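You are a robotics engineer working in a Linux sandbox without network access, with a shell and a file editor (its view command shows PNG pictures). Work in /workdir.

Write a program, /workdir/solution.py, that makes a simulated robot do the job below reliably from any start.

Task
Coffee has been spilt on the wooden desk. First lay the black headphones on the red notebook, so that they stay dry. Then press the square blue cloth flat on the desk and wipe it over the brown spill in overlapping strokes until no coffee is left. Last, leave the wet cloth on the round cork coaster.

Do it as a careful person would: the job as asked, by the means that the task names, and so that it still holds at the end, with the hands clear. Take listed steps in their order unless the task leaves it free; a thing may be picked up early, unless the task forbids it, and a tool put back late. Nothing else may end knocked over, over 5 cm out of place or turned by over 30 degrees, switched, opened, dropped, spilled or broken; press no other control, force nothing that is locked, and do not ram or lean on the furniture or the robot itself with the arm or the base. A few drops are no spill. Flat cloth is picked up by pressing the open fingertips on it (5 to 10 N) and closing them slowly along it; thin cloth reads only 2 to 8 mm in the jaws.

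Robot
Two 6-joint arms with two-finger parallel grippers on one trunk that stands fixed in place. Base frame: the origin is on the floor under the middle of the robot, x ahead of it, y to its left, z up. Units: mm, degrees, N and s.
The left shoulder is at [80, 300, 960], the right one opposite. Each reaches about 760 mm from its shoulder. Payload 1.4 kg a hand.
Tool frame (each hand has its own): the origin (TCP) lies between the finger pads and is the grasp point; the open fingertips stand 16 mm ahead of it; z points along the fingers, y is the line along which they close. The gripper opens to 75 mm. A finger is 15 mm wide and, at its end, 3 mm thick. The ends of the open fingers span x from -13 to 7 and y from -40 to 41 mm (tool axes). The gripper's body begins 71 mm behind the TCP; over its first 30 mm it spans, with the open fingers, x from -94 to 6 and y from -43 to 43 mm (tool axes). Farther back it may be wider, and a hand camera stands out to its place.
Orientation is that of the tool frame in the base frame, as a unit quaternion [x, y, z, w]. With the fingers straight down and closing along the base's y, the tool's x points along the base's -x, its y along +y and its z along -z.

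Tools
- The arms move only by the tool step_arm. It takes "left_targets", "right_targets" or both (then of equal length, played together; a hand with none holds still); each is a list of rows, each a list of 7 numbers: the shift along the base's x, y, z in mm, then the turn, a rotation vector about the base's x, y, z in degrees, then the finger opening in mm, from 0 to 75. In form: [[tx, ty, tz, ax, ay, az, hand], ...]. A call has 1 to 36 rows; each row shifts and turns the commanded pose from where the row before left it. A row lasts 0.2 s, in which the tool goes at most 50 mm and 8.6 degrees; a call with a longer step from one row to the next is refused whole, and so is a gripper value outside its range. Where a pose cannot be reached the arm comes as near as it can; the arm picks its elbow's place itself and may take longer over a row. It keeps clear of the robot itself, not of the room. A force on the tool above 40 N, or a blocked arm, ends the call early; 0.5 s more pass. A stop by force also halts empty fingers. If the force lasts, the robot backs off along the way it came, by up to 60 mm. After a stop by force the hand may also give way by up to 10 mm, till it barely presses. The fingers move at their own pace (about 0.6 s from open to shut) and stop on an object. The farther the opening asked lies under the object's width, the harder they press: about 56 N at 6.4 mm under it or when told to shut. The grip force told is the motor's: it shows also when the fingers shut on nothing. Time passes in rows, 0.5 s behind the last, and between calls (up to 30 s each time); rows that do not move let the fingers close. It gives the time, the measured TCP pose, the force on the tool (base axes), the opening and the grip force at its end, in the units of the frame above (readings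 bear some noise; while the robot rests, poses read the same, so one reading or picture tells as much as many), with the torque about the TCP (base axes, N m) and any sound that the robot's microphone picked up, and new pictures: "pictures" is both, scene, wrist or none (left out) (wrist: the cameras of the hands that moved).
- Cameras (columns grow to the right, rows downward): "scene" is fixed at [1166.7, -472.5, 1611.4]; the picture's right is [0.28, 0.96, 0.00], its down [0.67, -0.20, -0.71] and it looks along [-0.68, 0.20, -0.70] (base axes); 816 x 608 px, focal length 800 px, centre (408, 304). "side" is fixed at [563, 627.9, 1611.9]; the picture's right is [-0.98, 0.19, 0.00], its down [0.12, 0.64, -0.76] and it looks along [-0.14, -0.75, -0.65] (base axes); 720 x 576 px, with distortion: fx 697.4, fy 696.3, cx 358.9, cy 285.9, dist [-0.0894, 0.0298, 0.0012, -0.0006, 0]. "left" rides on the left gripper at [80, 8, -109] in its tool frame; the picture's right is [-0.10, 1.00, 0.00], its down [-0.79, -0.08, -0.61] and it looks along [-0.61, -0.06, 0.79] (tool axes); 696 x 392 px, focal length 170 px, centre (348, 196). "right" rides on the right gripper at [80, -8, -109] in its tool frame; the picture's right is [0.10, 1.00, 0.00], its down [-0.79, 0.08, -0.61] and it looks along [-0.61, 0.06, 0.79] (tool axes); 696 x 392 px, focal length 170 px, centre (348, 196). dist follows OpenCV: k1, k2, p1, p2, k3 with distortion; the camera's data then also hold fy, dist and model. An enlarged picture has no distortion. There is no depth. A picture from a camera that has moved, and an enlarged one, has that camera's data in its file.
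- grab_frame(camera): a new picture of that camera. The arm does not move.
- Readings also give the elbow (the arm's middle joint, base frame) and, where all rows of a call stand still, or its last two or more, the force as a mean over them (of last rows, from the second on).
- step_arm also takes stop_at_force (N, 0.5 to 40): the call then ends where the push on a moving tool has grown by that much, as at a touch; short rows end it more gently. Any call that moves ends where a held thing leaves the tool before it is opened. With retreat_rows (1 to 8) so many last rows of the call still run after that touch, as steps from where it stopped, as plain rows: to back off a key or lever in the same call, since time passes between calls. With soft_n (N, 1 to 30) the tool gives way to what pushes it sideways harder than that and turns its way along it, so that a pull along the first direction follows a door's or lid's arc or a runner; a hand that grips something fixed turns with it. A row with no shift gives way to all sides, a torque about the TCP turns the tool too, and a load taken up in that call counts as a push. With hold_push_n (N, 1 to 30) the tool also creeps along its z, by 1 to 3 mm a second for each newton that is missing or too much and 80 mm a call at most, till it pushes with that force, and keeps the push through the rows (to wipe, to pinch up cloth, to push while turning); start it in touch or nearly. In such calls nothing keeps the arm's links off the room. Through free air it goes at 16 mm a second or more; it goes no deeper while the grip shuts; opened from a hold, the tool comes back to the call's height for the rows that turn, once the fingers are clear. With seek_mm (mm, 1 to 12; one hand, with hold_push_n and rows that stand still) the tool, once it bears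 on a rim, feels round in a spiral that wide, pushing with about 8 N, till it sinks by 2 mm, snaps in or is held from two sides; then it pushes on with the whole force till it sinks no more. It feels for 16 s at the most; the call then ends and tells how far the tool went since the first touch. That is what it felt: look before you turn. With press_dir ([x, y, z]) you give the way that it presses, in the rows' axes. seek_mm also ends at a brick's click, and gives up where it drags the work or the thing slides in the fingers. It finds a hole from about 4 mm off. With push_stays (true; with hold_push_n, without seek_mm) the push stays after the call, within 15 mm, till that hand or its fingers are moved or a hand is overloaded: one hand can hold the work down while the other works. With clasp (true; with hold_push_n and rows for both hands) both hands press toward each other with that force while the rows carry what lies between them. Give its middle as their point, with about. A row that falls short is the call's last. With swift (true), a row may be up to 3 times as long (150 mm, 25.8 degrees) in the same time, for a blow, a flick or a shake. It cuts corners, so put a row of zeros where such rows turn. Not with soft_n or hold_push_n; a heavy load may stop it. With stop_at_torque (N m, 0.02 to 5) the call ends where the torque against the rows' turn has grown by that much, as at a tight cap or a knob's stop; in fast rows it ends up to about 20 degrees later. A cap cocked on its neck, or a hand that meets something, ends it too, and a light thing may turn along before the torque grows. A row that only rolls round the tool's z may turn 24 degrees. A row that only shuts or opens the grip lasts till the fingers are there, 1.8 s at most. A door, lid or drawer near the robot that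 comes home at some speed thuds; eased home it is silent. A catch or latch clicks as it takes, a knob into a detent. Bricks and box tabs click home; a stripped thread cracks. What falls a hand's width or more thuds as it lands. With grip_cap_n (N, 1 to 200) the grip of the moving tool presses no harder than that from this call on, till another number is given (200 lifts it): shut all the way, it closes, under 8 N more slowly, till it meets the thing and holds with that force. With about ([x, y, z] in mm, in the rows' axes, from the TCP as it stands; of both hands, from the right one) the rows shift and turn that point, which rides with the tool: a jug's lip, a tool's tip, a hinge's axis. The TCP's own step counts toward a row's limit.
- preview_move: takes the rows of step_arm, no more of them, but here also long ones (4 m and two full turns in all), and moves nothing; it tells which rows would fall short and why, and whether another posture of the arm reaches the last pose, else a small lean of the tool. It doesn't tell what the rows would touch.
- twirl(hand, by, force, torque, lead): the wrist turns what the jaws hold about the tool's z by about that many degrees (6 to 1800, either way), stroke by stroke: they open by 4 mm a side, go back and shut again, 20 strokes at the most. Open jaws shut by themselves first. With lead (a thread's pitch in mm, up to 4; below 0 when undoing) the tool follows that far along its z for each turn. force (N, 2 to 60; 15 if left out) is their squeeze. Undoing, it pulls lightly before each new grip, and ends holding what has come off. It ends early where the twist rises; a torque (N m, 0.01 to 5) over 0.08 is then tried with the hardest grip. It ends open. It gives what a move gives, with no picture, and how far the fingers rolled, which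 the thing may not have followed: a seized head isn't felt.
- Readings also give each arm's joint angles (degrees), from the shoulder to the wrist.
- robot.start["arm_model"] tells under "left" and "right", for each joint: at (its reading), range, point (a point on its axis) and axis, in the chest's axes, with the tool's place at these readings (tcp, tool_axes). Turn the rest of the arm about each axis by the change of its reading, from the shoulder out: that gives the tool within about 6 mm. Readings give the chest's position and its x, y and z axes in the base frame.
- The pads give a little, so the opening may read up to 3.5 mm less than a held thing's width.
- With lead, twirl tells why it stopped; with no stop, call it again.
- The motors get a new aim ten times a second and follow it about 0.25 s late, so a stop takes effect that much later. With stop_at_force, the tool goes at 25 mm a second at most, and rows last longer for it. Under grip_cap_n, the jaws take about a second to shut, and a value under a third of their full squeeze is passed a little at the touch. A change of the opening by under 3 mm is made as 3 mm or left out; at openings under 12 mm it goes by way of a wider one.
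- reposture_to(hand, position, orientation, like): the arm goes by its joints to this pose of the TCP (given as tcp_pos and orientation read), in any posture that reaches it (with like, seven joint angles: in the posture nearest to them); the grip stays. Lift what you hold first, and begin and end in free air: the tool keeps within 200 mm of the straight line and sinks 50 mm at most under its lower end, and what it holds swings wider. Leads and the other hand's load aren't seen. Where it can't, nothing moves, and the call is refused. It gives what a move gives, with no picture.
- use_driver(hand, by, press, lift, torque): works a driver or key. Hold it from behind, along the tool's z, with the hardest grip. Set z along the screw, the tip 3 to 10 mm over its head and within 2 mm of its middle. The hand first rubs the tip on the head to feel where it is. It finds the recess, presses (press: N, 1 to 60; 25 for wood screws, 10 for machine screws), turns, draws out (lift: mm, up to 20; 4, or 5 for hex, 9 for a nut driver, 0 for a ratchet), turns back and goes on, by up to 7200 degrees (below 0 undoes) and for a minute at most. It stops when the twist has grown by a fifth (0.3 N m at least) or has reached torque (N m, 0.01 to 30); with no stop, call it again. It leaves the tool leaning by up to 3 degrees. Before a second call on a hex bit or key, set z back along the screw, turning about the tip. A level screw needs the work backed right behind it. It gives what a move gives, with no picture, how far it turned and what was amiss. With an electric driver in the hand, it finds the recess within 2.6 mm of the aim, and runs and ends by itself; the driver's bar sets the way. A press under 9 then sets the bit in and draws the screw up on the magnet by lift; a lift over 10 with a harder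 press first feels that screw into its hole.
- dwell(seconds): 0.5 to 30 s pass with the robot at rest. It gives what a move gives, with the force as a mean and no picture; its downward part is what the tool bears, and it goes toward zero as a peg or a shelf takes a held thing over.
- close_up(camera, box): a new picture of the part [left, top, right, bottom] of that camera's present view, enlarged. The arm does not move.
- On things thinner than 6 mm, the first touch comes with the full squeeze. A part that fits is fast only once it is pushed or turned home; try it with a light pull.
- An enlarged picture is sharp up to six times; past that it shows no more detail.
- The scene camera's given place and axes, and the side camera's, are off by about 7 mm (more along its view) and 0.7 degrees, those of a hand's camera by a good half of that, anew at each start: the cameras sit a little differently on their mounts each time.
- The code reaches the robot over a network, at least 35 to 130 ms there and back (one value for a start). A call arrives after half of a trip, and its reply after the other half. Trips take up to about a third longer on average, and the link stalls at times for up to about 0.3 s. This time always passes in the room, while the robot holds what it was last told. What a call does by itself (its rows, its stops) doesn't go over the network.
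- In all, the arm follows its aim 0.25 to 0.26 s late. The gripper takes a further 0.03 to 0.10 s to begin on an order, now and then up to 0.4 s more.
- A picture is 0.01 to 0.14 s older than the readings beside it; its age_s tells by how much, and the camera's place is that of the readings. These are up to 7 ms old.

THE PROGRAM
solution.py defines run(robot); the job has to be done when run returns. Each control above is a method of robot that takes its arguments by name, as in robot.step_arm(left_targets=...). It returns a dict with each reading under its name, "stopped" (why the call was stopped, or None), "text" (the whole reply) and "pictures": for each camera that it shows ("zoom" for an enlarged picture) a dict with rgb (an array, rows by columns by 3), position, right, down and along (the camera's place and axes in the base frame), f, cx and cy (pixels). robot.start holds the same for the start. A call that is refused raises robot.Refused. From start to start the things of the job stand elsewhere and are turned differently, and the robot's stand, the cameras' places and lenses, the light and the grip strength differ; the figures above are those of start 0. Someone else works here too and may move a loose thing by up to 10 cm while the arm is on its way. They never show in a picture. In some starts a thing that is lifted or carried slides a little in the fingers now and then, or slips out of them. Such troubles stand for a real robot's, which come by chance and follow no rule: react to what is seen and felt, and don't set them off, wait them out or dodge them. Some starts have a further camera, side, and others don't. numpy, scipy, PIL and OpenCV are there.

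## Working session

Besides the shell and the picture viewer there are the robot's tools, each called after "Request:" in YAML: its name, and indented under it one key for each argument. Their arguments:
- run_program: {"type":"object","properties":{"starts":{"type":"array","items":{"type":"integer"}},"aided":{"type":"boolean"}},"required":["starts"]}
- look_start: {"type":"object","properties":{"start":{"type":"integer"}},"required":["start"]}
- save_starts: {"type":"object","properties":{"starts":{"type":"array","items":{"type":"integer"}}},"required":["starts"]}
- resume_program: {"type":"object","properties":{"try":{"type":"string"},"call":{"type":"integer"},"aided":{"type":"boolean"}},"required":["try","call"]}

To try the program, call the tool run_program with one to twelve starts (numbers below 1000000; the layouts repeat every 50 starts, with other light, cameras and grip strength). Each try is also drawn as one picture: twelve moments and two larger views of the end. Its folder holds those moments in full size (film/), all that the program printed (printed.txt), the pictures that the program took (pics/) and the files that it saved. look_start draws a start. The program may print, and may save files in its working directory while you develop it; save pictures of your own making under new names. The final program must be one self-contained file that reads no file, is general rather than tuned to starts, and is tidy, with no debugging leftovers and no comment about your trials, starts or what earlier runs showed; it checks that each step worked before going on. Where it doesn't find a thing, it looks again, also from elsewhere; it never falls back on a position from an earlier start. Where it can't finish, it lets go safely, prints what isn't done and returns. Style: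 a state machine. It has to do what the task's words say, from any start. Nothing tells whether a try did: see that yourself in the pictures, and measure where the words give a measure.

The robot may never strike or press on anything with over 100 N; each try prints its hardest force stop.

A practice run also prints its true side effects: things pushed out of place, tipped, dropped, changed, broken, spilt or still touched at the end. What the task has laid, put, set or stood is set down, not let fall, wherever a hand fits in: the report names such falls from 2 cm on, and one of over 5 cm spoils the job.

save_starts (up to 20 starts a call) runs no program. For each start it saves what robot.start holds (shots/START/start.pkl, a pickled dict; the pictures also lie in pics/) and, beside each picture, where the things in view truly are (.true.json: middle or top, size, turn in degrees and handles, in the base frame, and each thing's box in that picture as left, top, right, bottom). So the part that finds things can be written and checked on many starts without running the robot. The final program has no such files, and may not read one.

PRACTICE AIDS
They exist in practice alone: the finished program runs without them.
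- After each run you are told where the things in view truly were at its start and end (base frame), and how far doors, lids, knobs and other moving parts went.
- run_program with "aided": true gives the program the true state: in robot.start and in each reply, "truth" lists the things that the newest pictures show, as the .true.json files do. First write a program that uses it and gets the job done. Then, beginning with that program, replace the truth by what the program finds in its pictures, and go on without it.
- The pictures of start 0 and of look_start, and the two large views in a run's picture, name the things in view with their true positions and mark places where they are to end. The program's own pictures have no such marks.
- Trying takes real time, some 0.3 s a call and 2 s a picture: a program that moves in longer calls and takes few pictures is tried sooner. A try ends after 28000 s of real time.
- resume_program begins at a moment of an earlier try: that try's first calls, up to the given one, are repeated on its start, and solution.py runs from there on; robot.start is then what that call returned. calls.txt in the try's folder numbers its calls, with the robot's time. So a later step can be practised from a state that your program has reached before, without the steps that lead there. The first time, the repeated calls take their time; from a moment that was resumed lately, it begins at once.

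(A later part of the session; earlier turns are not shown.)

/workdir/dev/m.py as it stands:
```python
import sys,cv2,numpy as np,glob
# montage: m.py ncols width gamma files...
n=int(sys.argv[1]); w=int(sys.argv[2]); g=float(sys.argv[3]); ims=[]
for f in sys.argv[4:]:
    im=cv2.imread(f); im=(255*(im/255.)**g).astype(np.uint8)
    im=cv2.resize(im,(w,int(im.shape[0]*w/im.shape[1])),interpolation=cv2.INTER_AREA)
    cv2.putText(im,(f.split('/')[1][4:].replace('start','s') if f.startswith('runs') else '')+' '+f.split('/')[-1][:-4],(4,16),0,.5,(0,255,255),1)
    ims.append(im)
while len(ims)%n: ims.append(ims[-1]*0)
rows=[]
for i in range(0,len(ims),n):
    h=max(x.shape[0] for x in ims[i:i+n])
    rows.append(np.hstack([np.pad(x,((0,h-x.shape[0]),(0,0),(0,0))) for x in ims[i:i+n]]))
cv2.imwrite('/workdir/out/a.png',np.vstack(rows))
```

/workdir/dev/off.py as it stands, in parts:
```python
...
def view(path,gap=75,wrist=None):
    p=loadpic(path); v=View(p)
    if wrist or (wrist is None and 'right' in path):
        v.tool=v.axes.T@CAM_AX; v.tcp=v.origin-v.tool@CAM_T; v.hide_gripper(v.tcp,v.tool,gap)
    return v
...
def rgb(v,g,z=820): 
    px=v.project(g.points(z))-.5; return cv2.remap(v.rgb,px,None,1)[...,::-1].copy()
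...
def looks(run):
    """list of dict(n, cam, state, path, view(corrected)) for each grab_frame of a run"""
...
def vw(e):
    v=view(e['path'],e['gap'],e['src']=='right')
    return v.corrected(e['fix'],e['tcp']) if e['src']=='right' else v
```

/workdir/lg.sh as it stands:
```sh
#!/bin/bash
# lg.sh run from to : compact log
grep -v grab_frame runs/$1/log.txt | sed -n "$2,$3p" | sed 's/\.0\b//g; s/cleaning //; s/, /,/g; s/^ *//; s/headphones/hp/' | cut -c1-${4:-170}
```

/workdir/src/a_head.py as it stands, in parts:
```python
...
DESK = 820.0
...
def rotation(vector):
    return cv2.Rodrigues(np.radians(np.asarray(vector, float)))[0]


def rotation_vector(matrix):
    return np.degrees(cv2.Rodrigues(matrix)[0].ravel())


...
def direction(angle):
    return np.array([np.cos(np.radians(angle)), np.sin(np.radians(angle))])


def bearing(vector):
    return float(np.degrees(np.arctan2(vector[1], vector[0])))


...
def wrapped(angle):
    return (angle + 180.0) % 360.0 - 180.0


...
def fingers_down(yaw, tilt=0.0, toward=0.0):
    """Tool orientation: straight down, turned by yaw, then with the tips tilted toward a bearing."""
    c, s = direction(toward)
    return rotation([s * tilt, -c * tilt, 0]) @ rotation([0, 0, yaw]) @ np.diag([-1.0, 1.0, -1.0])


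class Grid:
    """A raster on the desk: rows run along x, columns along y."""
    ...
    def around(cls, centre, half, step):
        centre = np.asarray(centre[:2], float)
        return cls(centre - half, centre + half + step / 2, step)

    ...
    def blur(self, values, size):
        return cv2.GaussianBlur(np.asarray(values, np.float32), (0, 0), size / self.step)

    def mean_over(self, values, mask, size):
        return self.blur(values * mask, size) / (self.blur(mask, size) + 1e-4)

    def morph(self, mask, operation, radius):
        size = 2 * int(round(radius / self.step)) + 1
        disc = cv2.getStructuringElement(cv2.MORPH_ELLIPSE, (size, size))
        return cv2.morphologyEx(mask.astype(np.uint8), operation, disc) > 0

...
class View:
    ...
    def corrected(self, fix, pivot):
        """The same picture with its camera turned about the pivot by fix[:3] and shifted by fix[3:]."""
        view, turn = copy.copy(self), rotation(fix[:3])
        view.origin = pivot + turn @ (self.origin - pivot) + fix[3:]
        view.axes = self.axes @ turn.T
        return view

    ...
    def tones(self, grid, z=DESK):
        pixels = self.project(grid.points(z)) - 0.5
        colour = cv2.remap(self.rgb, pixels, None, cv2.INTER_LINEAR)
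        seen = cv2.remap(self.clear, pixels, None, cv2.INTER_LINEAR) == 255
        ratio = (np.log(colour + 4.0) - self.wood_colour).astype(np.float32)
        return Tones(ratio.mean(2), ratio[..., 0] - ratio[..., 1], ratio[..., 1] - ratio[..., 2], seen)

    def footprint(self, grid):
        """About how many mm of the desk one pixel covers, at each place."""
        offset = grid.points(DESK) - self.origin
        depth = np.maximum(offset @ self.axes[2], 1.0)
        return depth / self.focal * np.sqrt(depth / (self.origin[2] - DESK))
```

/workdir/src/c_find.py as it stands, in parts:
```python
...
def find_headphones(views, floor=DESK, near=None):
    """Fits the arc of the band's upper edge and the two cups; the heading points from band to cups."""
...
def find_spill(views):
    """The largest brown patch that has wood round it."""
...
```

View /workdir/out/a.png

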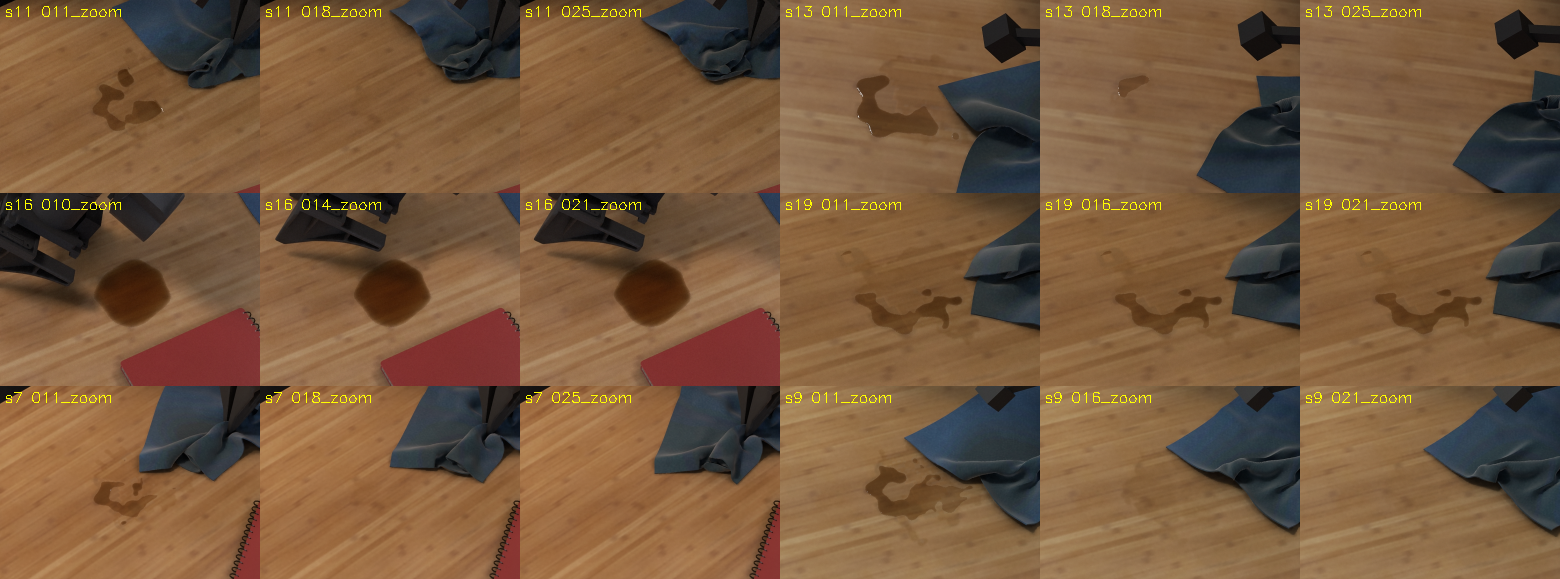

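```bash
cd /workdir; ./lg.sh 009_start21 1 400 | grep -v "^TEXT stops" | sed -n 8,92p
```

```text
3 t=4.6 n=6 d=[-106,-139,-15] o=75 -> [190,-491,1002] yaw=0 lean=[-0.3,-0.7] F=[2,0,0] gap=75  
5 t=6.4 n=6 d=[170,31,48] o=75 -> [357,-460,1048] yaw=-0 lean=[15.8,0.3] F=[-4,2,-4] gap=75  
fix [-1.1,-0.2,2.5,-4.2,-27.7,-0.4] (273,343)
find_notebook: [717.5,-166.5] h=-4 s=0.88
find_spill: [473.6,-202.1] h=0 s=4844.00
find_cloth: [422.7,80.2] h=0 s=40977.00
find_coaster: [380,-612] h=0 s=0.87
find_hp: None
7 t=8.3 n=1 d=[7,28,2] o=75 -> [364,-460,1048] yaw=0 lean=[15.9,0.8] F=[1,-1,-1] gap=75  
fix [-1,-0.3,2.6,-3.5,-27,-0.1] (258,341)
find_hp: None
10 t=11.7 n=11 d=[75,349,-43] o=75 -> [438,-111,1010] yaw=-60 lean=[8.7,3.3] F=[-2,-1,0] gap=75  
fix [-0.9,0.3,2.9,0.9,-18.6,2.3] (159,192)
find_hp: [731.5,-449.5] h=-10 s=0.64
find_hp: [731.5,-458.5] h=-10 s=0.66
STATE grasp_hp
13 t=16.1 n=11 d=[162,-331,-76] o=58 -> [604,-431,937] yaw=-100 lean=[20.4,-4.6] F=[-1,0,0] gap=56.9  
fix [-1.2,1.1,2.9,4.1,-14.3,-1.6] (126,143)
find_hp: [726.5,-459] h=0 s=0.64
find_hp: [729.5,-461.5] h=0 s=0.71
15 t=18.3 n=4 d=[7,-30,-39] o=58 -> [616,-456,896] yaw=-91 lean=[22.6,-6.3] F=[6,-2,2] gap=56.9  
fix [-1.1,1.2,2.7,4.1,-13.6,-2.7] (63,71)
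find_hp: [727,-461.5] h=-4 s=0.56
find_hp: [729.5,-463] h=0 s=0.65
17 t=21.5 n=10 d=[16,-6,-43] o=58 -> [630,-461,851] yaw=-91 lean=[21.8,-6.2] F=[-8,4,0] gap=56.9 [16] 
18 t=24.9 n=12 d=[0,0,0] o=0 -> [626,-461,849] yaw=-91 lean=[21,-6.1] F=[3,-2,3] gap=10.5  
TRUE hp [704,-456,895] yaw=-96 tilt=21 z=[815,976]
STATE lay_hp
19 t=26.6 n=5 d=[5,-1,33] o=0 -> [620,-459,857] yaw=-91 lean=[19.1,-5.6] F=[-2,1,-4] gap=10.5  
TRUE hp [700,-455,899] yaw=-96 tilt=19 z=[821,977]
20 t=28 n=4 d=[11,-2,26] o=0 -> [631,-462,877] yaw=-91 lean=[21.4,-6.3] F=[0,0,-4] gap=10.5  
TRUE hp [708,-458,923] yaw=-96 tilt=22 z=[842,1004]
21 t=30.9 n=19 d=[-11,293,5] o=0 -> [642,-323,904] yaw=-90 lean=[24.3,-2.1] F=[-1,-1,0] gap=0  STOP stopped in row 10 (right hand): the held thing left the tool; the comm
TEXT stopped in row 10 (right hand): the held thing left the tool; the commanded pose is now the measured one
TRUE hp [729,-347,862] yaw=-104 tilt=3 z=[814,910]
STATE recover
22 t=33.5 n=10 d=[0,0,0] o=50 -> [642,-323,905] yaw=-91 lean=[24.3,-2.1] F=[3,0,1] gap=50.1  
23 t=34.9 n=4 d=[-21,2,45] o=50 -> [623,-321,943] yaw=-90 lean=[23.8,-2.1] F=[0,0,-2] gap=50.1  
STATE check_hp
fix [-1.7,1.3,2.5,4.1,-15.4,-3.2] (92,106)
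find_notebook: [717.5,-168] h=-4 s=0.83
find_hp: [736,-356] h=-14 s=0.55
find_hp: [737.5,-358.5] h=-10 s=0.66
STATE grasp_hp
26 t=37 n=2 d=[-10,-16,-6] o=58 -> [611,-338,949] yaw=-99 lean=[18.7,-2.3] F=[-13,1,-5] gap=58.2  
fix [-2,1.1,3.2,4.1,-11.9,-2.3] (98,113)
find_hp: [736,-360] h=-14 s=0.64
find_hp: [737.5,-360] h=-10 s=0.72
28 t=39.1 n=4 d=[16,-7,-56] o=58 -> [626,-341,894] yaw=-100 lean=[17.2,-1.2] F=[-3,1,1] gap=58.2  
fix [-2.1,0.7,3.4,3.7,-11.1,-1.6] (55,66)
find_hp: [736.5,-358.5] h=-10 s=0.59
find_hp: [738,-361] h=-10 s=0.68
30 t=42.3 n=10 d=[15,-3,-43] o=58 -> [639,-344,850] yaw=-100 lean=[17.1,-1.3] F=[-8,1,0] gap=58.2 [16] 
31 t=51 n=12 d=[0,0,0] o=0 -> [635,-342,848] yaw=-100 lean=[16.1,-0.8] F=[-1,0,1] gap=9.8  
TRUE hp [710,-364,887] yaw=-116 tilt=16 z=[814,959]
STATE lay_hp
32 t=52.6 n=5 d=[6,-1,34] o=0 -> [636,-343,867] yaw=-100 lean=[15.7,-1.4] F=[12,-2,-1] gap=9.8  
TRUE hp [711,-366,903] yaw=-116 tilt=15 z=[832,975]
33 t=53.8 n=3 d=[5,0,16] o=0 -> [639,-344,877] yaw=-100 lean=[16.4,-1.3] F=[-8,1,-4] gap=9.8  
TRUE hp [713,-366,915] yaw=-116 tilt=16 z=[842,987]
34 t=56.6 n=11 d=[-19,174,6] o=0 -> [621,-181,879] yaw=-89 lean=[16.6,3.2] F=[-12,-3,-5] gap=9.8  
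TRUE hp [701,-192,918] yaw=-105 tilt=17 z=[843,993]
35 t=57.4 n=1 d=[-1,11,4] o=0 -> [620,-171,878] yaw=-88 lean=[16.9,3.8] F=[3,-1,-2] gap=9.8  
TRUE hp [700,-180,917] yaw=-104 tilt=17 z=[841,993]
fix [-1.5,0.4,2.7,2.2,-16.1,-3.1] (61,66)
find_notebook: [716.5,-167.5] h=-4 s=0.78
38 t=59.1 n=4 d=[0,6,-14] o=0 -> [617,-170,866] yaw=-88 lean=[17.4,4.3] F=[-7,-2,-4] gap=9.8 [16] 
TRUE hp [699,-174,908] yaw=-104 tilt=17 z=[831,984]
39 t=60.4 n=1 d=[0,0,0] o=12 -> [618,-168,868] yaw=-88 lean=[17.9,4.6] F=[-4,-2,-1] gap=13.5  
TRUE hp [709,-170,888] yaw=-106 tilt=6 z=[833,942]
40 t=61.8 n=1 d=[0,0,0] o=15 -> [619,-167,869] yaw=-88 lean=[18.1,4.7] F=[-12,-2,1] gap=15.9  
TRUE hp [709,-170,890] yaw=-107 tilt=12 z=[832,948]
41 t=63.1 n=1 d=[0,0,0] o=18 -> [625,-165,875] yaw=-87 lean=[19.6,5] F=[-4,0,-2] gap=17.8  
TRUE hp [716,-178,876] yaw=-119 tilt=3 z=[827,924]
42 t=63.9 n=1 d=[0,0,0] o=22 -> [628,-162,879] yaw=-87 lean=[20.4,5.6] F=[4,1,-1] gap=21.8  
TRUE hp [716,-178,875] yaw=-121 tilt=3 z=[828,923]
43 t=64.8 n=1 d=[0,0,0] o=26 -> [628,-162,880] yaw=-87 lean=[20.4,5.6] F=[-2,0,-2] gap=25.7  
TRUE hp [716,-177,875] yaw=-121 tilt=3 z=[828,922]
44 t=65.8 n=1 d=[0,0,0] o=32 -> [630,-162,881] yaw=-87 lean=[20.8,5.7] F=[2,1,-2] gap=31.9  
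45 t=66.8 n=1 d=[0,0,0] o=42 -> [630,-162,881] yaw=-87 lean=[21,5.8] F=[7,2,0] gap=41.9  
46 t=68.7 n=7 d=[-29,-8,74] o=42 -> [602,-169,951] yaw=-87 lean=[20.8,5.7] F=[1,0,-2] gap=41.9  
STATE check_hp
fix [-1.6,0.3,2.7,2,-13.9,-1.9] (125,140)
find_notebook: [717.5,-168] h=-4 s=0.70
find_hp: [724,-195] h=-32 s=0.71
```

```bash
cd /workdir; cat > solution.py <<'E'
def run(robot):
    def show(tag, r):
        t = r.get('truth')
        if isinstance(t, dict): t = t.get('things', t)
        h = [x for x in t or [] if x['name'] == 'headphones']
        print(tag, r['time'], r['right_finger_gap'], r['right_grasp_force'], r['right_tcp_pos'], h and (h[0]['centre'], h[0]['yaw'], h[0]['tilt']), r['stopped'])
    for cap in (25, 18, 14, 11, 9, 7, 5, 3, 2, 1):
        show(cap, robot.step_arm(right_targets=[[0, 0, 0, 0, 0, 0, 0]] * 2, grip_cap_n=cap, pictures='none'))
    for o in (18, 22, 30, 42):
        show('o%d' % o, robot.step_arm(right_targets=[[0, 0, 0, 0, 0, 0, o]], grip_cap_n=200, pictures='none'))
E
```

```text
(no output)
```

Request:
resume_program:
  try: "009_start21"
  call: 38
  aided: true

```text
start 21: the program ran to its end; ended at 75 s after 14 calls; force stops 0; side effects: none; picture: runs/010_start21/film.png
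truly, at the start (base frame, mm): headphones middle [721.0, -445.0, 862.0], turned -90.0 degrees; notebook middle [714.0, -150.0, 826.0], turned -94.0 degrees; cleaning cloth middle [423.0, 98.0, 821.0], its own corners [[313.0, 198.0, 821.0], [326.0, -9.0, 821.0], [525.0, 1.0, 821.0], [512.0, 208.0, 822.0]], 100% lying open; coaster middle [380.0, -588.0, 823.0], turned -138.0 degrees; usb stick middle [586.0, 215.0, 824.0], turned -78.0 degrees; usb stick middle [581.0, 170.0, 824.0], turned -90.0 degrees; memory card middle [585.0, 100.0, 825.0], turned -96.0 degrees; memory card middle [585.0, 60.0, 825.0], turned -89.0 degrees; card tray middle [585.0, 60.0, 825.0], turned -90.0 degrees; pen middle [655.0, 150.0, 825.0], turned -83.0 degrees; spare windscreen middle [705.0, 260.0, 868.0], turned -90.0 degrees; memory card middle [585.0, 20.0, 825.0], turned -82.0 degrees
truly, at the end (base frame, mm): headphones middle [718.0, -160.0, 875.0], turned -135.0 degrees; notebook middle [714.0, -150.0, 826.0], turned -94.0 degrees; cleaning cloth middle [423.0, 98.0, 821.0], its own corners [[313.0, 198.0, 821.0], [326.0, -9.0, 821.0], [525.0, 1.0, 821.0], [512.0, 208.0, 822.0]], 100% lying open; coaster middle [380.0, -588.0, 823.0], turned -138.0 degrees; memory card middle [585.0, 20.0, 825.0], turned -82.0 degrees; memory card middle [585.0, 60.0, 825.0], turned -89.0 degrees; card tray middle [585.0, 60.0, 825.0], turned -90.0 degrees; memory card middle [585.0, 100.0, 825.0], turned -96.0 degrees; rechargeable cell middle [725.0, 102.0, 831.0], turned -90.0 degrees; rechargeable cell middle [725.0, 132.0, 831.0], turned -90.0 degrees; pen middle [655.0, 150.0, 825.0], turned -83.0 degrees; cell tray middle [725.0, 145.0, 827.0], turned -90.0 degrees; usb stick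 middle [581.0, 170.0, 824.0], turned -90.0 degrees; rechargeable cell middle [725.0, 162.0, 831.0], turned -90.0 degrees; rechargeable cell middle [725.0, 192.0, 831.0], turned -90.0 degrees; usb stick middle [586.0, 215.0, 824.0], turned -78.0 degrees
truly, parts that move: microphone turns from 0 (shut) to 25 (open) degrees: 0 at the start, 0 to 0 on the way, 0 at the end; ctrl key slides from 0 (shut) to 2 (open) mm: -0 at the start, -0 to -0 on the way, -0 at the end; fn key slides from 0 (shut) to 2 (open) mm: -0 at the start, -0 to -0 on the way, -0 at the end; shift key slides from 0 (shut) to 2 (open) mm: -0 at the start, -0 to -0 on the way, -0 at the end; alt key slides from 0 (shut) to 2 (open) mm: -0 at the start, -0 to -0 on the way, -0 at the end; caps key slides from 0 (shut) to 2 (open) mm: -0 at the start, -0 to -0 on the way, -0 at the end; tab key slides from 0 (shut) to 2 (open) mm: -0 at the start, -0 to -0 on the way, -0 at the end; tick key slides from 0 (shut) to 2 (open) mm: -0 at the start, -0 to -0 on the way, -0 at the end
25 60.6 9.9 24.8 [616.6, -153.4, 870.5] ([700.0, -173.0, 909.0], -104.0, 18) None
18 61.6 10.0 18.1 [616.6, -153.4, 870.4] ([700.0, -173.0, 909.0], -104.0, 18) None
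14 62.6 10.0 18.0 [616.6, -153.3, 870.4] ([700.0, -173.0, 909.0], -104.0, 18) None
11 63.5 10.3 13.4 [616.5, -153.2, 870.4] ([701.0, -174.0, 907.0], -104.0, 17) None
9 64.5 10.3 13.2 [616.5, -153.2, 870.4] ([701.0, -174.0, 907.0], -104.0, 17) None
7 65.5 13.5 10.9 [616.3, -153.2, 870.3] ([708.0, -173.0, 892.0], -104.0, 8) None
5 66.5 16.6 5.7 [616.3, -153.0, 870.3] ([712.0, -171.0, 875.0], -104.0, 3) None
3 67.4 16.6 6.1 [616.5, -152.9, 870.5] ([712.0, -171.0, 875.0], -104.0, 3) None
2 68.4 16.6 6.2 [616.4, -152.8, 870.8] ([712.0, -171.0, 875.0], -104.0, 3) None
1 70.1 17.6 5.7 [619.6, -151.6, 872.6] ([715.0, -171.0, 876.0], -104.0, 4) None
o18 71.7 18.5 0.0 [626.8, -146.4, 879.6] ([718.0, -160.0, 875.0], -135.0, 3) None
o22 73.0 21.4 0.1 [626.9, -146.5, 880.3] ([718.0, -160.0, 875.0], -135.0, 3) None
o30 73.9 30.6 0.1 [627.8, -146.1, 883.6] ([718.0, -160.0, 875.0], -135.0, 3) None
o42 74.9 42.5 0.0 [627.7, -146.1, 883.8] ([718.0, -160.0, 875.0], -135.0, 3) None
```

```bash
cd /workdir; ls runs/010_start21/film; python dev/m.py 2 816 0.8 shots/21/pics/000_scene.png runs/010_start21/film/$(ls runs/010_start21/film | tail -1) runs/009_start21/pics/032_right.png runs/009_start21/pics/056_scene.png
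```

```text
00_0s.png
01_6s.png
02_12s.png
03_25s.png
04_31s.png
05_37s.png
06_42s.png
07_51s.png
08_57s.png
09_68s.png
10_74s.png
11_75s.png
```

View /workdir/out/a.png

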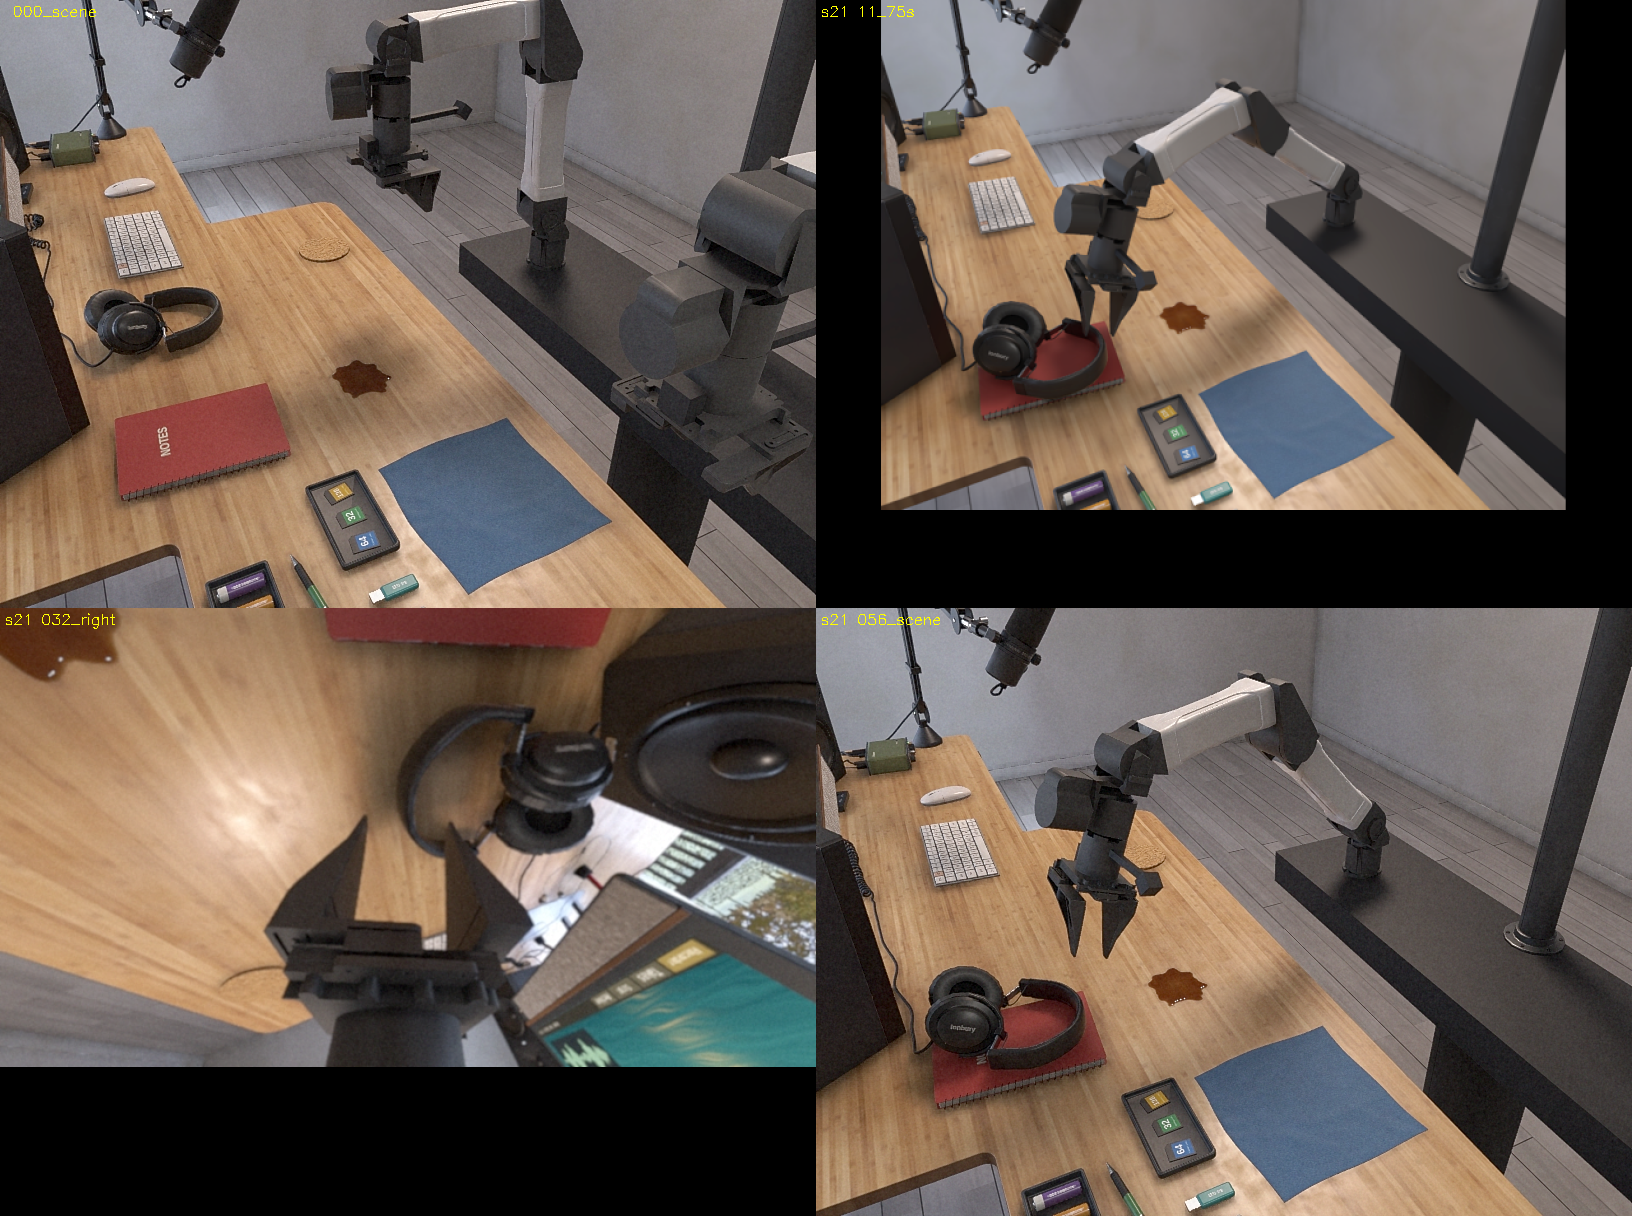

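```bash
cd /workdir; cat > solution.py <<'E'
def run(robot):
    def show(tag, r):
        t = r.get('truth')
        if isinstance(t, dict): t = t.get('things', t)
        h = [x for x in t or [] if x['name'] == 'headphones']
        print(tag, r['time'], r['right_finger_gap'], r['right_grasp_force'], r['right_tcp_pos'], h and (h[0]['centre'], h[0]['yaw'], h[0]['tilt']), r['stopped'])
    for cap in (10, 7, 5, 3):
        show(cap, robot.step_arm(right_targets=[[0, 0, 0, 0, 0, 0, 0]] * 2, grip_cap_n=cap, pictures='none'))
    for o in (24, 32, 42):
        show('o%d' % o, robot.step_arm(right_targets=[[0, 0, 0, 0, 0, 0, o]], pictures='none'))
    show('lift', robot.step_arm(right_targets=[[-3, 0, 10, 0, 0, 0, 42]] * 8, grip_cap_n=200, pictures='none'))
E
```

```text
(no output)
```

Request:
resume_program:
  try: "009_start21"
  call: 38
  aided: true

```text
start 21: the program ran to its end; ended at 69 s after 8 calls; force stops 0; side effects: none; picture: runs/011_start21/film.png
truly, at the start (base frame, mm): headphones middle [721.0, -445.0, 862.0], turned -90.0 degrees; notebook middle [714.0, -150.0, 826.0], turned -94.0 degrees; cleaning cloth middle [423.0, 98.0, 821.0], its own corners [[313.0, 198.0, 821.0], [326.0, -9.0, 821.0], [525.0, 1.0, 821.0], [512.0, 208.0, 822.0]], 100% lying open; coaster middle [380.0, -588.0, 823.0], turned -138.0 degrees; usb stick middle [586.0, 215.0, 824.0], turned -78.0 degrees; usb stick middle [581.0, 170.0, 824.0], turned -90.0 degrees; memory card middle [585.0, 100.0, 825.0], turned -96.0 degrees; memory card middle [585.0, 60.0, 825.0], turned -89.0 degrees; card tray middle [585.0, 60.0, 825.0], turned -90.0 degrees; pen middle [655.0, 150.0, 825.0], turned -83.0 degrees; spare windscreen middle [705.0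, 260.0, 868.0], turned -90.0 degrees; memory card middle [585.0, 20.0, 825.0], turned -82.0 degrees
truly, at the end (base frame, mm): headphones middle [720.0, -164.0, 875.0], turned -129.0 degrees; notebook middle [714.0, -150.0, 826.0], turned -94.0 degrees; cleaning cloth middle [423.0, 98.0, 821.0], its own corners [[313.0, 198.0, 821.0], [326.0, -9.0, 821.0], [525.0, 1.0, 821.0], [512.0, 208.0, 822.0]], 100% lying open; coaster middle [380.0, -588.0, 823.0], turned -138.0 degrees; memory card middle [585.0, 20.0, 825.0], turned -82.0 degrees; memory card middle [585.0, 60.0, 825.0], turned -89.0 degrees; card tray middle [585.0, 60.0, 825.0], turned -90.0 degrees; memory card middle [585.0, 100.0, 825.0], turned -96.0 degrees; rechargeable cell middle [725.0, 102.0, 831.0], turned -90.0 degrees; rechargeable cell middle [725.0, 132.0, 831.0], turned -90.0 degrees; pen middle [655.0, 150.0, 825.0], turned -83.0 degrees; cell tray middle [725.0, 145.0, 827.0], turned -90.0 degrees; usb stick middle [581.0, 170.0, 824.0], turned -90.0 degrees; rechargeable cell middle [725.0, 162.0, 831.0], turned -90.0 degrees; rechargeable cell middle [725.0, 192.0, 831.0], turned -90.0 degrees; usb stick middle [586.0, 215.0, 824.0], turned -78.0 degrees
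10 60.6 10.5 13.5 [616.6, -153.4, 870.4] ([701.0, -174.0, 907.0], -104.0, 16) None
7 61.6 13.7 11.6 [616.5, -153.3, 870.4] ([708.0, -173.0, 891.0], -104.0, 7) None
5 62.6 16.6 6.1 [616.4, -152.9, 870.5] ([712.0, -171.0, 875.0], -104.0, 3) None
3 63.5 16.6 6.5 [616.5, -152.9, 870.7] ([712.0, -171.0, 875.0], -104.0, 3) None
o24 64.8 23.7 0.0 [627.4, -149.1, 880.7] ([720.0, -164.0, 875.0], -129.0, 3) None
o32 65.8 31.7 0.1 [630.1, -147.9, 884.7] ([720.0, -164.0, 875.0], -129.0, 3) None
o42 66.8 41.7 0.1 [629.0, -147.2, 884.4] ([720.0, -164.0, 875.0], -129.0, 3) None
lift 68.9 41.7 0.0 [605.4, -146.4, 960.9] ([720.0, -164.0, 875.0], -129.0, 3) None
```

```bash
cd /workdir; for s in 16 26; do echo == $s; ./lg.sh 009_start$s 1 400 | grep -v "^TEXT stops" | awk '/STATE grasp_hp/{p=1} /STATE take_cloth/{if(p)exit} p' | grep -v "^fix\|find_" | cut -c1-120; done
```

```text
== 16
STATE grasp_hp
7 t=12.4 n=13 d=[208,78,-106] o=58 -> [590,-389,955] yaw=83 lean=[13.5,2.5] F=[-8,0,-5] gap=59  
TEXT right hand out of reach,approached as far as the arm can: row 13 (row 13: joint 4 at its end (1 is at the shoulder)
8 t=13.4 n=2 d=[-27,5,-16] o=58 -> [555,-381,920] yaw=84 lean=[2.7,-0.8] F=[3,-1,-2] gap=59  
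9 t=14.2 n=1 d=[8,-3,20] o=58 -> [555,-381,926] yaw=84 lean=[3.4,-1] F=[-9,0,-5] gap=59  
TEXT right hand out of reach,approached as far as the arm can: row 1 (row 1: joint 4 at its end (1 is at the shoulder); 
10 t=15.2 n=1 d=[8,-3,13] o=58 -> [569,-384,950] yaw=84 lean=[8.2,-1.1] F=[6,0,0] gap=59  
12 t=17.2 n=4 d=[-4,-2,-55] o=58 -> [549,-386,893] yaw=86 lean=[-2.2,-0.9] F=[8,0,2] gap=59  
13 t=18.2 n=2 d=[21,0,1] o=58 -> [566,-386,892] yaw=86 lean=[1.6,-0.6] F=[5,0,2] gap=59  
15 t=21.2 n=9 d=[8,-1,-44] o=58 -> [575,-387,850] yaw=86 lean=[2.9,-0.3] F=[7,-1,1] gap=59 [16] 
16 t=25 n=12 d=[0,0,0] o=0 -> [567,-388,844] yaw=86 lean=[1.2,0] F=[0,1,0] gap=12  
TRUE hp [661,-376,864] yaw=-80 tilt=2 z=[819,909]
STATE lay_hp
17 t=26.9 n=7 d=[6,1,48] o=0 -> [572,-386,891] yaw=86 lean=[2.3,-0.2] F=[-7,0,-4] gap=12  
TRUE hp [664,-377,912] yaw=-81 tilt=1 z=[869,956]
18 t=30.9 n=17 d=[-67,260,1] o=0 -> [505,-135,893] yaw=99 lean=[0.3,-0.3] F=[2,-2,-2] gap=12  
TRUE hp [598,-112,912] yaw=-68 tilt=4 z=[862,963]
19 t=31.7 n=1 d=[0,9,-1] o=0 -> [504,-128,892] yaw=99 lean=[-0,-0.1] F=[-7,-5,-4] gap=12  
TRUE hp [597,-104,912] yaw=-68 tilt=4 z=[861,962]
22 t=34.6 n=10 d=[-3,13,-34] o=0 -> [507,-126,861] yaw=99 lean=[-0.2,-0.6] F=[-4,-4,-1] gap=12 [16] 
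TRUE hp [596,-92,879] yaw=-67 tilt=3 z=[831,927]
23 t=35.9 n=1 d=[0,0,0] o=12 -> [510,-121,861] yaw=99 lean=[0.7,0.4] F=[-2,-1,-1] gap=12.5  
TRUE hp [600,-93,877] yaw=-75 tilt=3 z=[828,926]
24 t=36.7 n=1 d=[0,0,0] o=15 -> [512,-120,861] yaw=100 lean=[0.9,0.6] F=[0,0,-1] gap=15.6  
TRUE hp [600,-94,875] yaw=-92 tilt=3 z=[827,923]
25 t=37.9 n=1 d=[0,0,0] o=18 -> [514,-119,861] yaw=100 lean=[1.6,0.9] F=[4,2,0] gap=18.5  
26 t=39.2 n=1 d=[0,0,0] o=22 -> [514,-118,863] yaw=100 lean=[1.7,1.1] F=[-2,-1,-1] gap=22.6  
27 t=40.5 n=1 d=[0,0,0] o=26 -> [515,-117,863] yaw=100 lean=[1.9,1.1] F=[2,1,0] gap=26.4  
28 t=41.2 n=1 d=[0,0,0] o=32 -> [515,-117,862] yaw=100 lean=[1.9,1.1] F=[5,3,1] gap=32.4  
29 t=42.2 n=1 d=[0,0,0] o=42 -> [515,-117,862] yaw=100 lean=[1.8,1.2] F=[2,1,0] gap=42.5  
30 t=44.3 n=8 d=[-3,-2,93] o=42 -> [532,-107,958] yaw=100 lean=[7.7,4.3] F=[-9,-6,-5] gap=42.5  
TEXT right hand out of reach,approached as far as the arm can: row 8 (row 8: joint 4 at its end (1 is at the shoulder); 
31 t=45.1 n=2 d=[-20,-12,-3] o=42 -> [525,-111,950] yaw=100 lean=[5.5,3.1] F=[6,3,0] gap=42.5  
TEXT right hand out of reach,approached as far as the arm can: row 1 (row 1: joint 4 at its end (1 is at the shoulder); 
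STATE check_hp
== 26
STATE grasp_hp
13 t=14.4 n=11 d=[31,-183,-32] o=75 -> [462,-290,969] yaw=12 lean=[9.8,-0.6] F=[4,1,2] gap=75  
14 t=17.7 n=11 d=[103,-187,-30] o=58 -> [565,-477,943] yaw=85 lean=[15.5,-5.2] F=[-4,1,0] gap=56.9  
16 t=19.8 n=4 d=[9,-13,-51] o=58 -> [568,-484,892] yaw=90 lean=[13.8,-4.9] F=[-13,4,-2] gap=56.9  
18 t=22.8 n=9 d=[14,-7,-40] o=58 -> [583,-491,853] yaw=89 lean=[13.8,-5] F=[-4,1,1] gap=56.9 [16] 
19 t=25.9 n=12 d=[0,0,0] o=0 -> [579,-490,847] yaw=90 lean=[12.5,-4.9] F=[4,-1,1] gap=10.7  
TRUE hp [661,-495,881] yaw=-90 tilt=11 z=[819,943]
STATE lay_hp
20 t=27.7 n=6 d=[3,1,45] o=0 -> [573,-489,867] yaw=90 lean=[10.4,-4] F=[6,-1,-4] gap=10.7  
TRUE hp [655,-493,895] yaw=-90 tilt=9 z=[836,954]
21 t=29.1 n=4 d=[9,-1,25] o=0 -> [583,-491,894] yaw=89 lean=[13.9,-5.1] F=[10,-2,-2] gap=10.7  
TRUE hp [663,-496,929] yaw=-91 tilt=13 z=[865,992]
22 t=32.4 n=14 d=[-70,203,-2] o=0 -> [515,-295,900] yaw=92 lean=[1.5,-1.4] F=[7,0,-2] gap=10.7  
TRUE hp [603,-297,909] yaw=-90 tilt=5 z=[860,959]
23 t=33.2 n=1 d=[-2,8,-8] o=0 -> [513,-288,901] yaw=91 lean=[1,-0.3] F=[-7,-1,-4] gap=10.7  
TRUE hp [601,-291,909] yaw=-91 tilt=6 z=[858,961]
24 t=33.9 n=1 d=[0,1,-9] o=0 -> [513,-287,897] yaw=91 lean=[0.7,0.1] F=[-2,-1,-1] gap=10.7  
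TRUE hp [601,-289,905] yaw=-91 tilt=7 z=[852,958]
27 t=36.7 n=9 d=[0,0,-34] o=0 -> [519,-284,869] yaw=91 lean=[1,0.1] F=[-6,-2,0] gap=10.7 [16] 
TRUE hp [605,-288,882] yaw=-90 tilt=6 z=[832,932]
28 t=37.8 n=3 d=[-4,0,-9] o=0 -> [521,-285,865] yaw=92 lean=[1.6,-0.7] F=[-1,0,3] gap=10.5 [16] 
TRUE hp [607,-289,881] yaw=-90 tilt=5 z=[832,930]
29 t=38.8 n=2 d=[-6,1,-5] o=0 -> [520,-285,864] yaw=92 lean=[1.5,-0.9] F=[4,1,5] gap=10.5 [16] 
TRUE hp [607,-288,880] yaw=-90 tilt=4 z=[831,929]
30 t=39.7 n=2 d=[-5,1,-4] o=0 -> [520,-287,864] yaw=92 lean=[1.4,-0.9] F=[0,0,4] gap=10.5 [16] 
TRUE hp [606,-288,880] yaw=-90 tilt=4 z=[831,928]
31 t=41.1 n=1 d=[0,0,0] o=12 -> [515,-279,853] yaw=92 lean=[-0.4,1.6] F=[-2,0,2] gap=12.9  
TRUE hp [601,-285,875] yaw=-95 tilt=0 z=[833,916]
32 t=42.4 n=1 d=[0,0,0] o=15 -> [515,-279,851] yaw=92 lean=[-0.3,1.7] F=[2,1,2] gap=15.9  
TRUE hp [601,-285,875] yaw=-95 tilt=1 z=[832,918]
33 t=43.2 n=1 d=[0,0,0] o=18 -> [514,-279,851] yaw=92 lean=[-0.6,2.3] F=[-1,-1,0] gap=18.9  
TRUE hp [601,-285,875] yaw=-96 tilt=1 z=[830,919]
34 t=44.5 n=1 d=[0,0,0] o=22 -> [514,-278,850] yaw=92 lean=[-0.6,2.2] F=[-4,-1,0] gap=21.8  
TRUE hp [602,-285,875] yaw=-96 tilt=2 z=[829,921]
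35 t=45.4 n=1 d=[0,0,0] o=26 -> [514,-278,848] yaw=93 lean=[-0.9,2.3] F=[0,0,0] gap=26  
TRUE hp [601,-285,875] yaw=-97 tilt=2 z=[830,920]
36 t=46.2 n=1 d=[0,0,0] o=32 -> [513,-278,848] yaw=93 lean=[-1.1,2.2] F=[-3,-1,0] gap=31.9  
TRUE hp [602,-284,875] yaw=-100 tilt=3 z=[827,923]
37 t=47.1 n=1 d=[0,0,0] o=42 -> [512,-278,848] yaw=93 lean=[-1.5,2.3] F=[-5,-1,0] gap=41.9  
38 t=49.1 n=9 d=[3,-4,107] o=42 -> [513,-280,913] yaw=93 lean=[-1.9,2.1] F=[12,2,1] gap=41.9  
TEXT right hand out of reach,approached as far as the arm can: row 7 (row 7: joint 4 at its end (1 is at the shoulder); 
39 t=49.9 n=4 d=[2,-2,42] o=42 -> [511,-281,916] yaw=93 lean=[-1.8,2.2] F=[10,1,1] gap=41.9  
TEXT right hand out of reach,approached as far as the arm can: row 1 (row 1: joint 4 at its end (1 is at the shoulder); 
40 t=50.6 n=4 d=[3,-2,39] o=42 -> [511,-281,919] yaw=93 lean=[-1.3,2.2] F=[5,1,1] gap=41.9  
TEXT right hand out of reach,approached as far as the arm can: row 1 (row 1: joint 4 at its end (1 is at the shoulder); 
41 t=51.4 n=3 d=[3,-2,36] o=42 -> [511,-281,920] yaw=93 lean=[-1.4,2.2] F=[-3,0,-1] gap=41.9  
TEXT right hand out of reach,approached as far as the arm can: row 1 (row 1: joint 4 at its end (1 is at the shoulder); 
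STATE check_hp
```

```bash
cd /workdir/dev; cat > t2.py <<'E'
from off import *
ims=[]
for run in ('009_start16','009_start21','009_start26'):
    L=looks(run)
    e=[e for e in L if e['state']=='lay_headphones' and e['cam']=='right'][-1]; s=[e for e in L if e['state']=='lay_headphones' and e['cam']=='scene'][-1]
    v=vw(e); T=rotation(e['fix'][:3])@v.tool; p=e['tcp']+e['fix'][3:]
    yaw=bearing(-T[:,0]); Q=fingers_down(yaw)@T.T
    fx=np.r_[rotation_vector(Q),0,0,DESK+29-p[2]]
    vs=[x.corrected(fx,p) for x in (v,vw(s))]
    h=wrapped(yaw-90 if yaw>0 else yaw+90); nom=p[:2]+98*direction(h)
    print(run,'hand heading',h,'nominal',nom)
    for k in ([0],[1],[0,1]):
        f=find_headphones([vs[i] for i in k],DESK,nom); print('  ',k,f and (f.centre-nom,f.heading,round(f.score,2)))
    g=Grid.around(nom,150,1.)
    for x in vs: ims.append(show(rgb(x,g,DESK+34)))
cv2.imwrite('/workdir/out/a.png',np.vstack([np.hstack(ims[0::2]),np.hstack(ims[1::2])]))
E
python t2.py
```

```text
009_start16 hand heading 8.636674059134634 nominal [ 605.5 -123.7]
   [0] None
   [1] (array([-8. , 17.5]), 18.0, 0.54)
   [0, 1] (array([-8. , 18.5]), 18.0, 0.58)
009_start21 hand heading 0.9237203199448345 nominal [ 716.2 -174.3]
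   [0] None
   [1] (array([ -2.5, -16. ]), -26.0, 0.71)
   [0, 1] (array([ -1., -17.]), -20.0, 0.64)
009_start26 hand heading 0.8423697317325605 nominal [ 612.7 -283.2]
   [0] None
   [1] (array([-54.5,  19. ]), 162.0, 0.44)
   [0, 1] (array([-4., -5.]), -8.0, 0.54)
```

View /workdir/out/a.png

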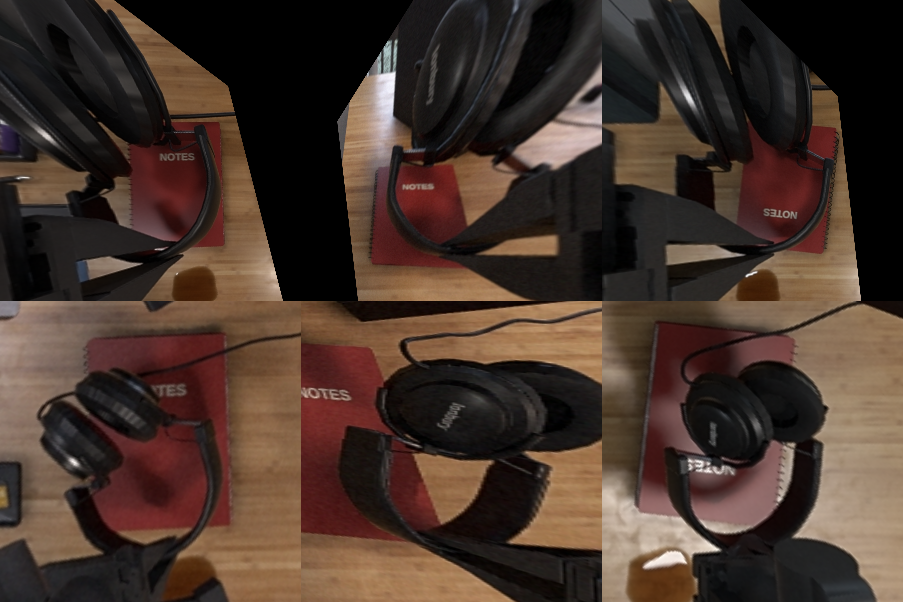

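```bash
cd /workdir/dev; cat > t3.py <<'E'
from off import *
def stain(view,grid):
    t=view.tones(grid)
    desk = t.wood | t.coffee | (t.seen & (t.yellow > 0) & (t.red > -0.05))
    desk = grid.morph(grid.morph(desk, cv2.MORPH_CLOSE, 3), cv2.MORPH_ERODE, 6) & (view.footprint(grid) < 3.0)
    y,l=(grid.blur(v,1.5)-grid.mean_over(v,desk&t.wood,18) for v in (t.yellow,t.light))
    return y*desk,l*desk,desk
def pan(view,c):
    g=Grid.around(c,110,1.); y,l,d=stain(view,g); im=rgb(view,g); im=(255*np.clip(im/np.percentile(im,99),0,1)).astype('u1')
    f=lambda a:cv2.applyColorMap(np.clip(a/0.3*255,0,255).astype('u1'),cv2.COLORMAP_JET)*d[...,None]
    return np.vstack([show(im),show(f(y)),show(f(-l))])
ims=[]
for s,k in ((7,'010'),(11,'010'),(13,'017'),(19,'010'),(9,'010'),(13,'024')):
    ref=view(f'/workdir/runs/006_start{s}/pics/000_scene.png'); c=find_spill([ref]).centre
    ims.append(pan(view(f'/workdir/runs/006_start{s}/pics/{k}_scene.png'),c))
ims2=[]
for run in ('009_start16','009_start21','009_start26'):
    L=looks(run); ref=vw([e for e in L if e['cam']=='scene'][0]); c=find_spill([ref]).centre
    for e in [e for e in L if e['state']=='check_desk'][:2]: ims2.append(pan(vw(e),c))
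cv2.imwrite('/workdir/out/a.png',np.vstack([np.hstack(ims),np.hstack(ims2)]))
E
python t3.py
```

```text
(no output)
```

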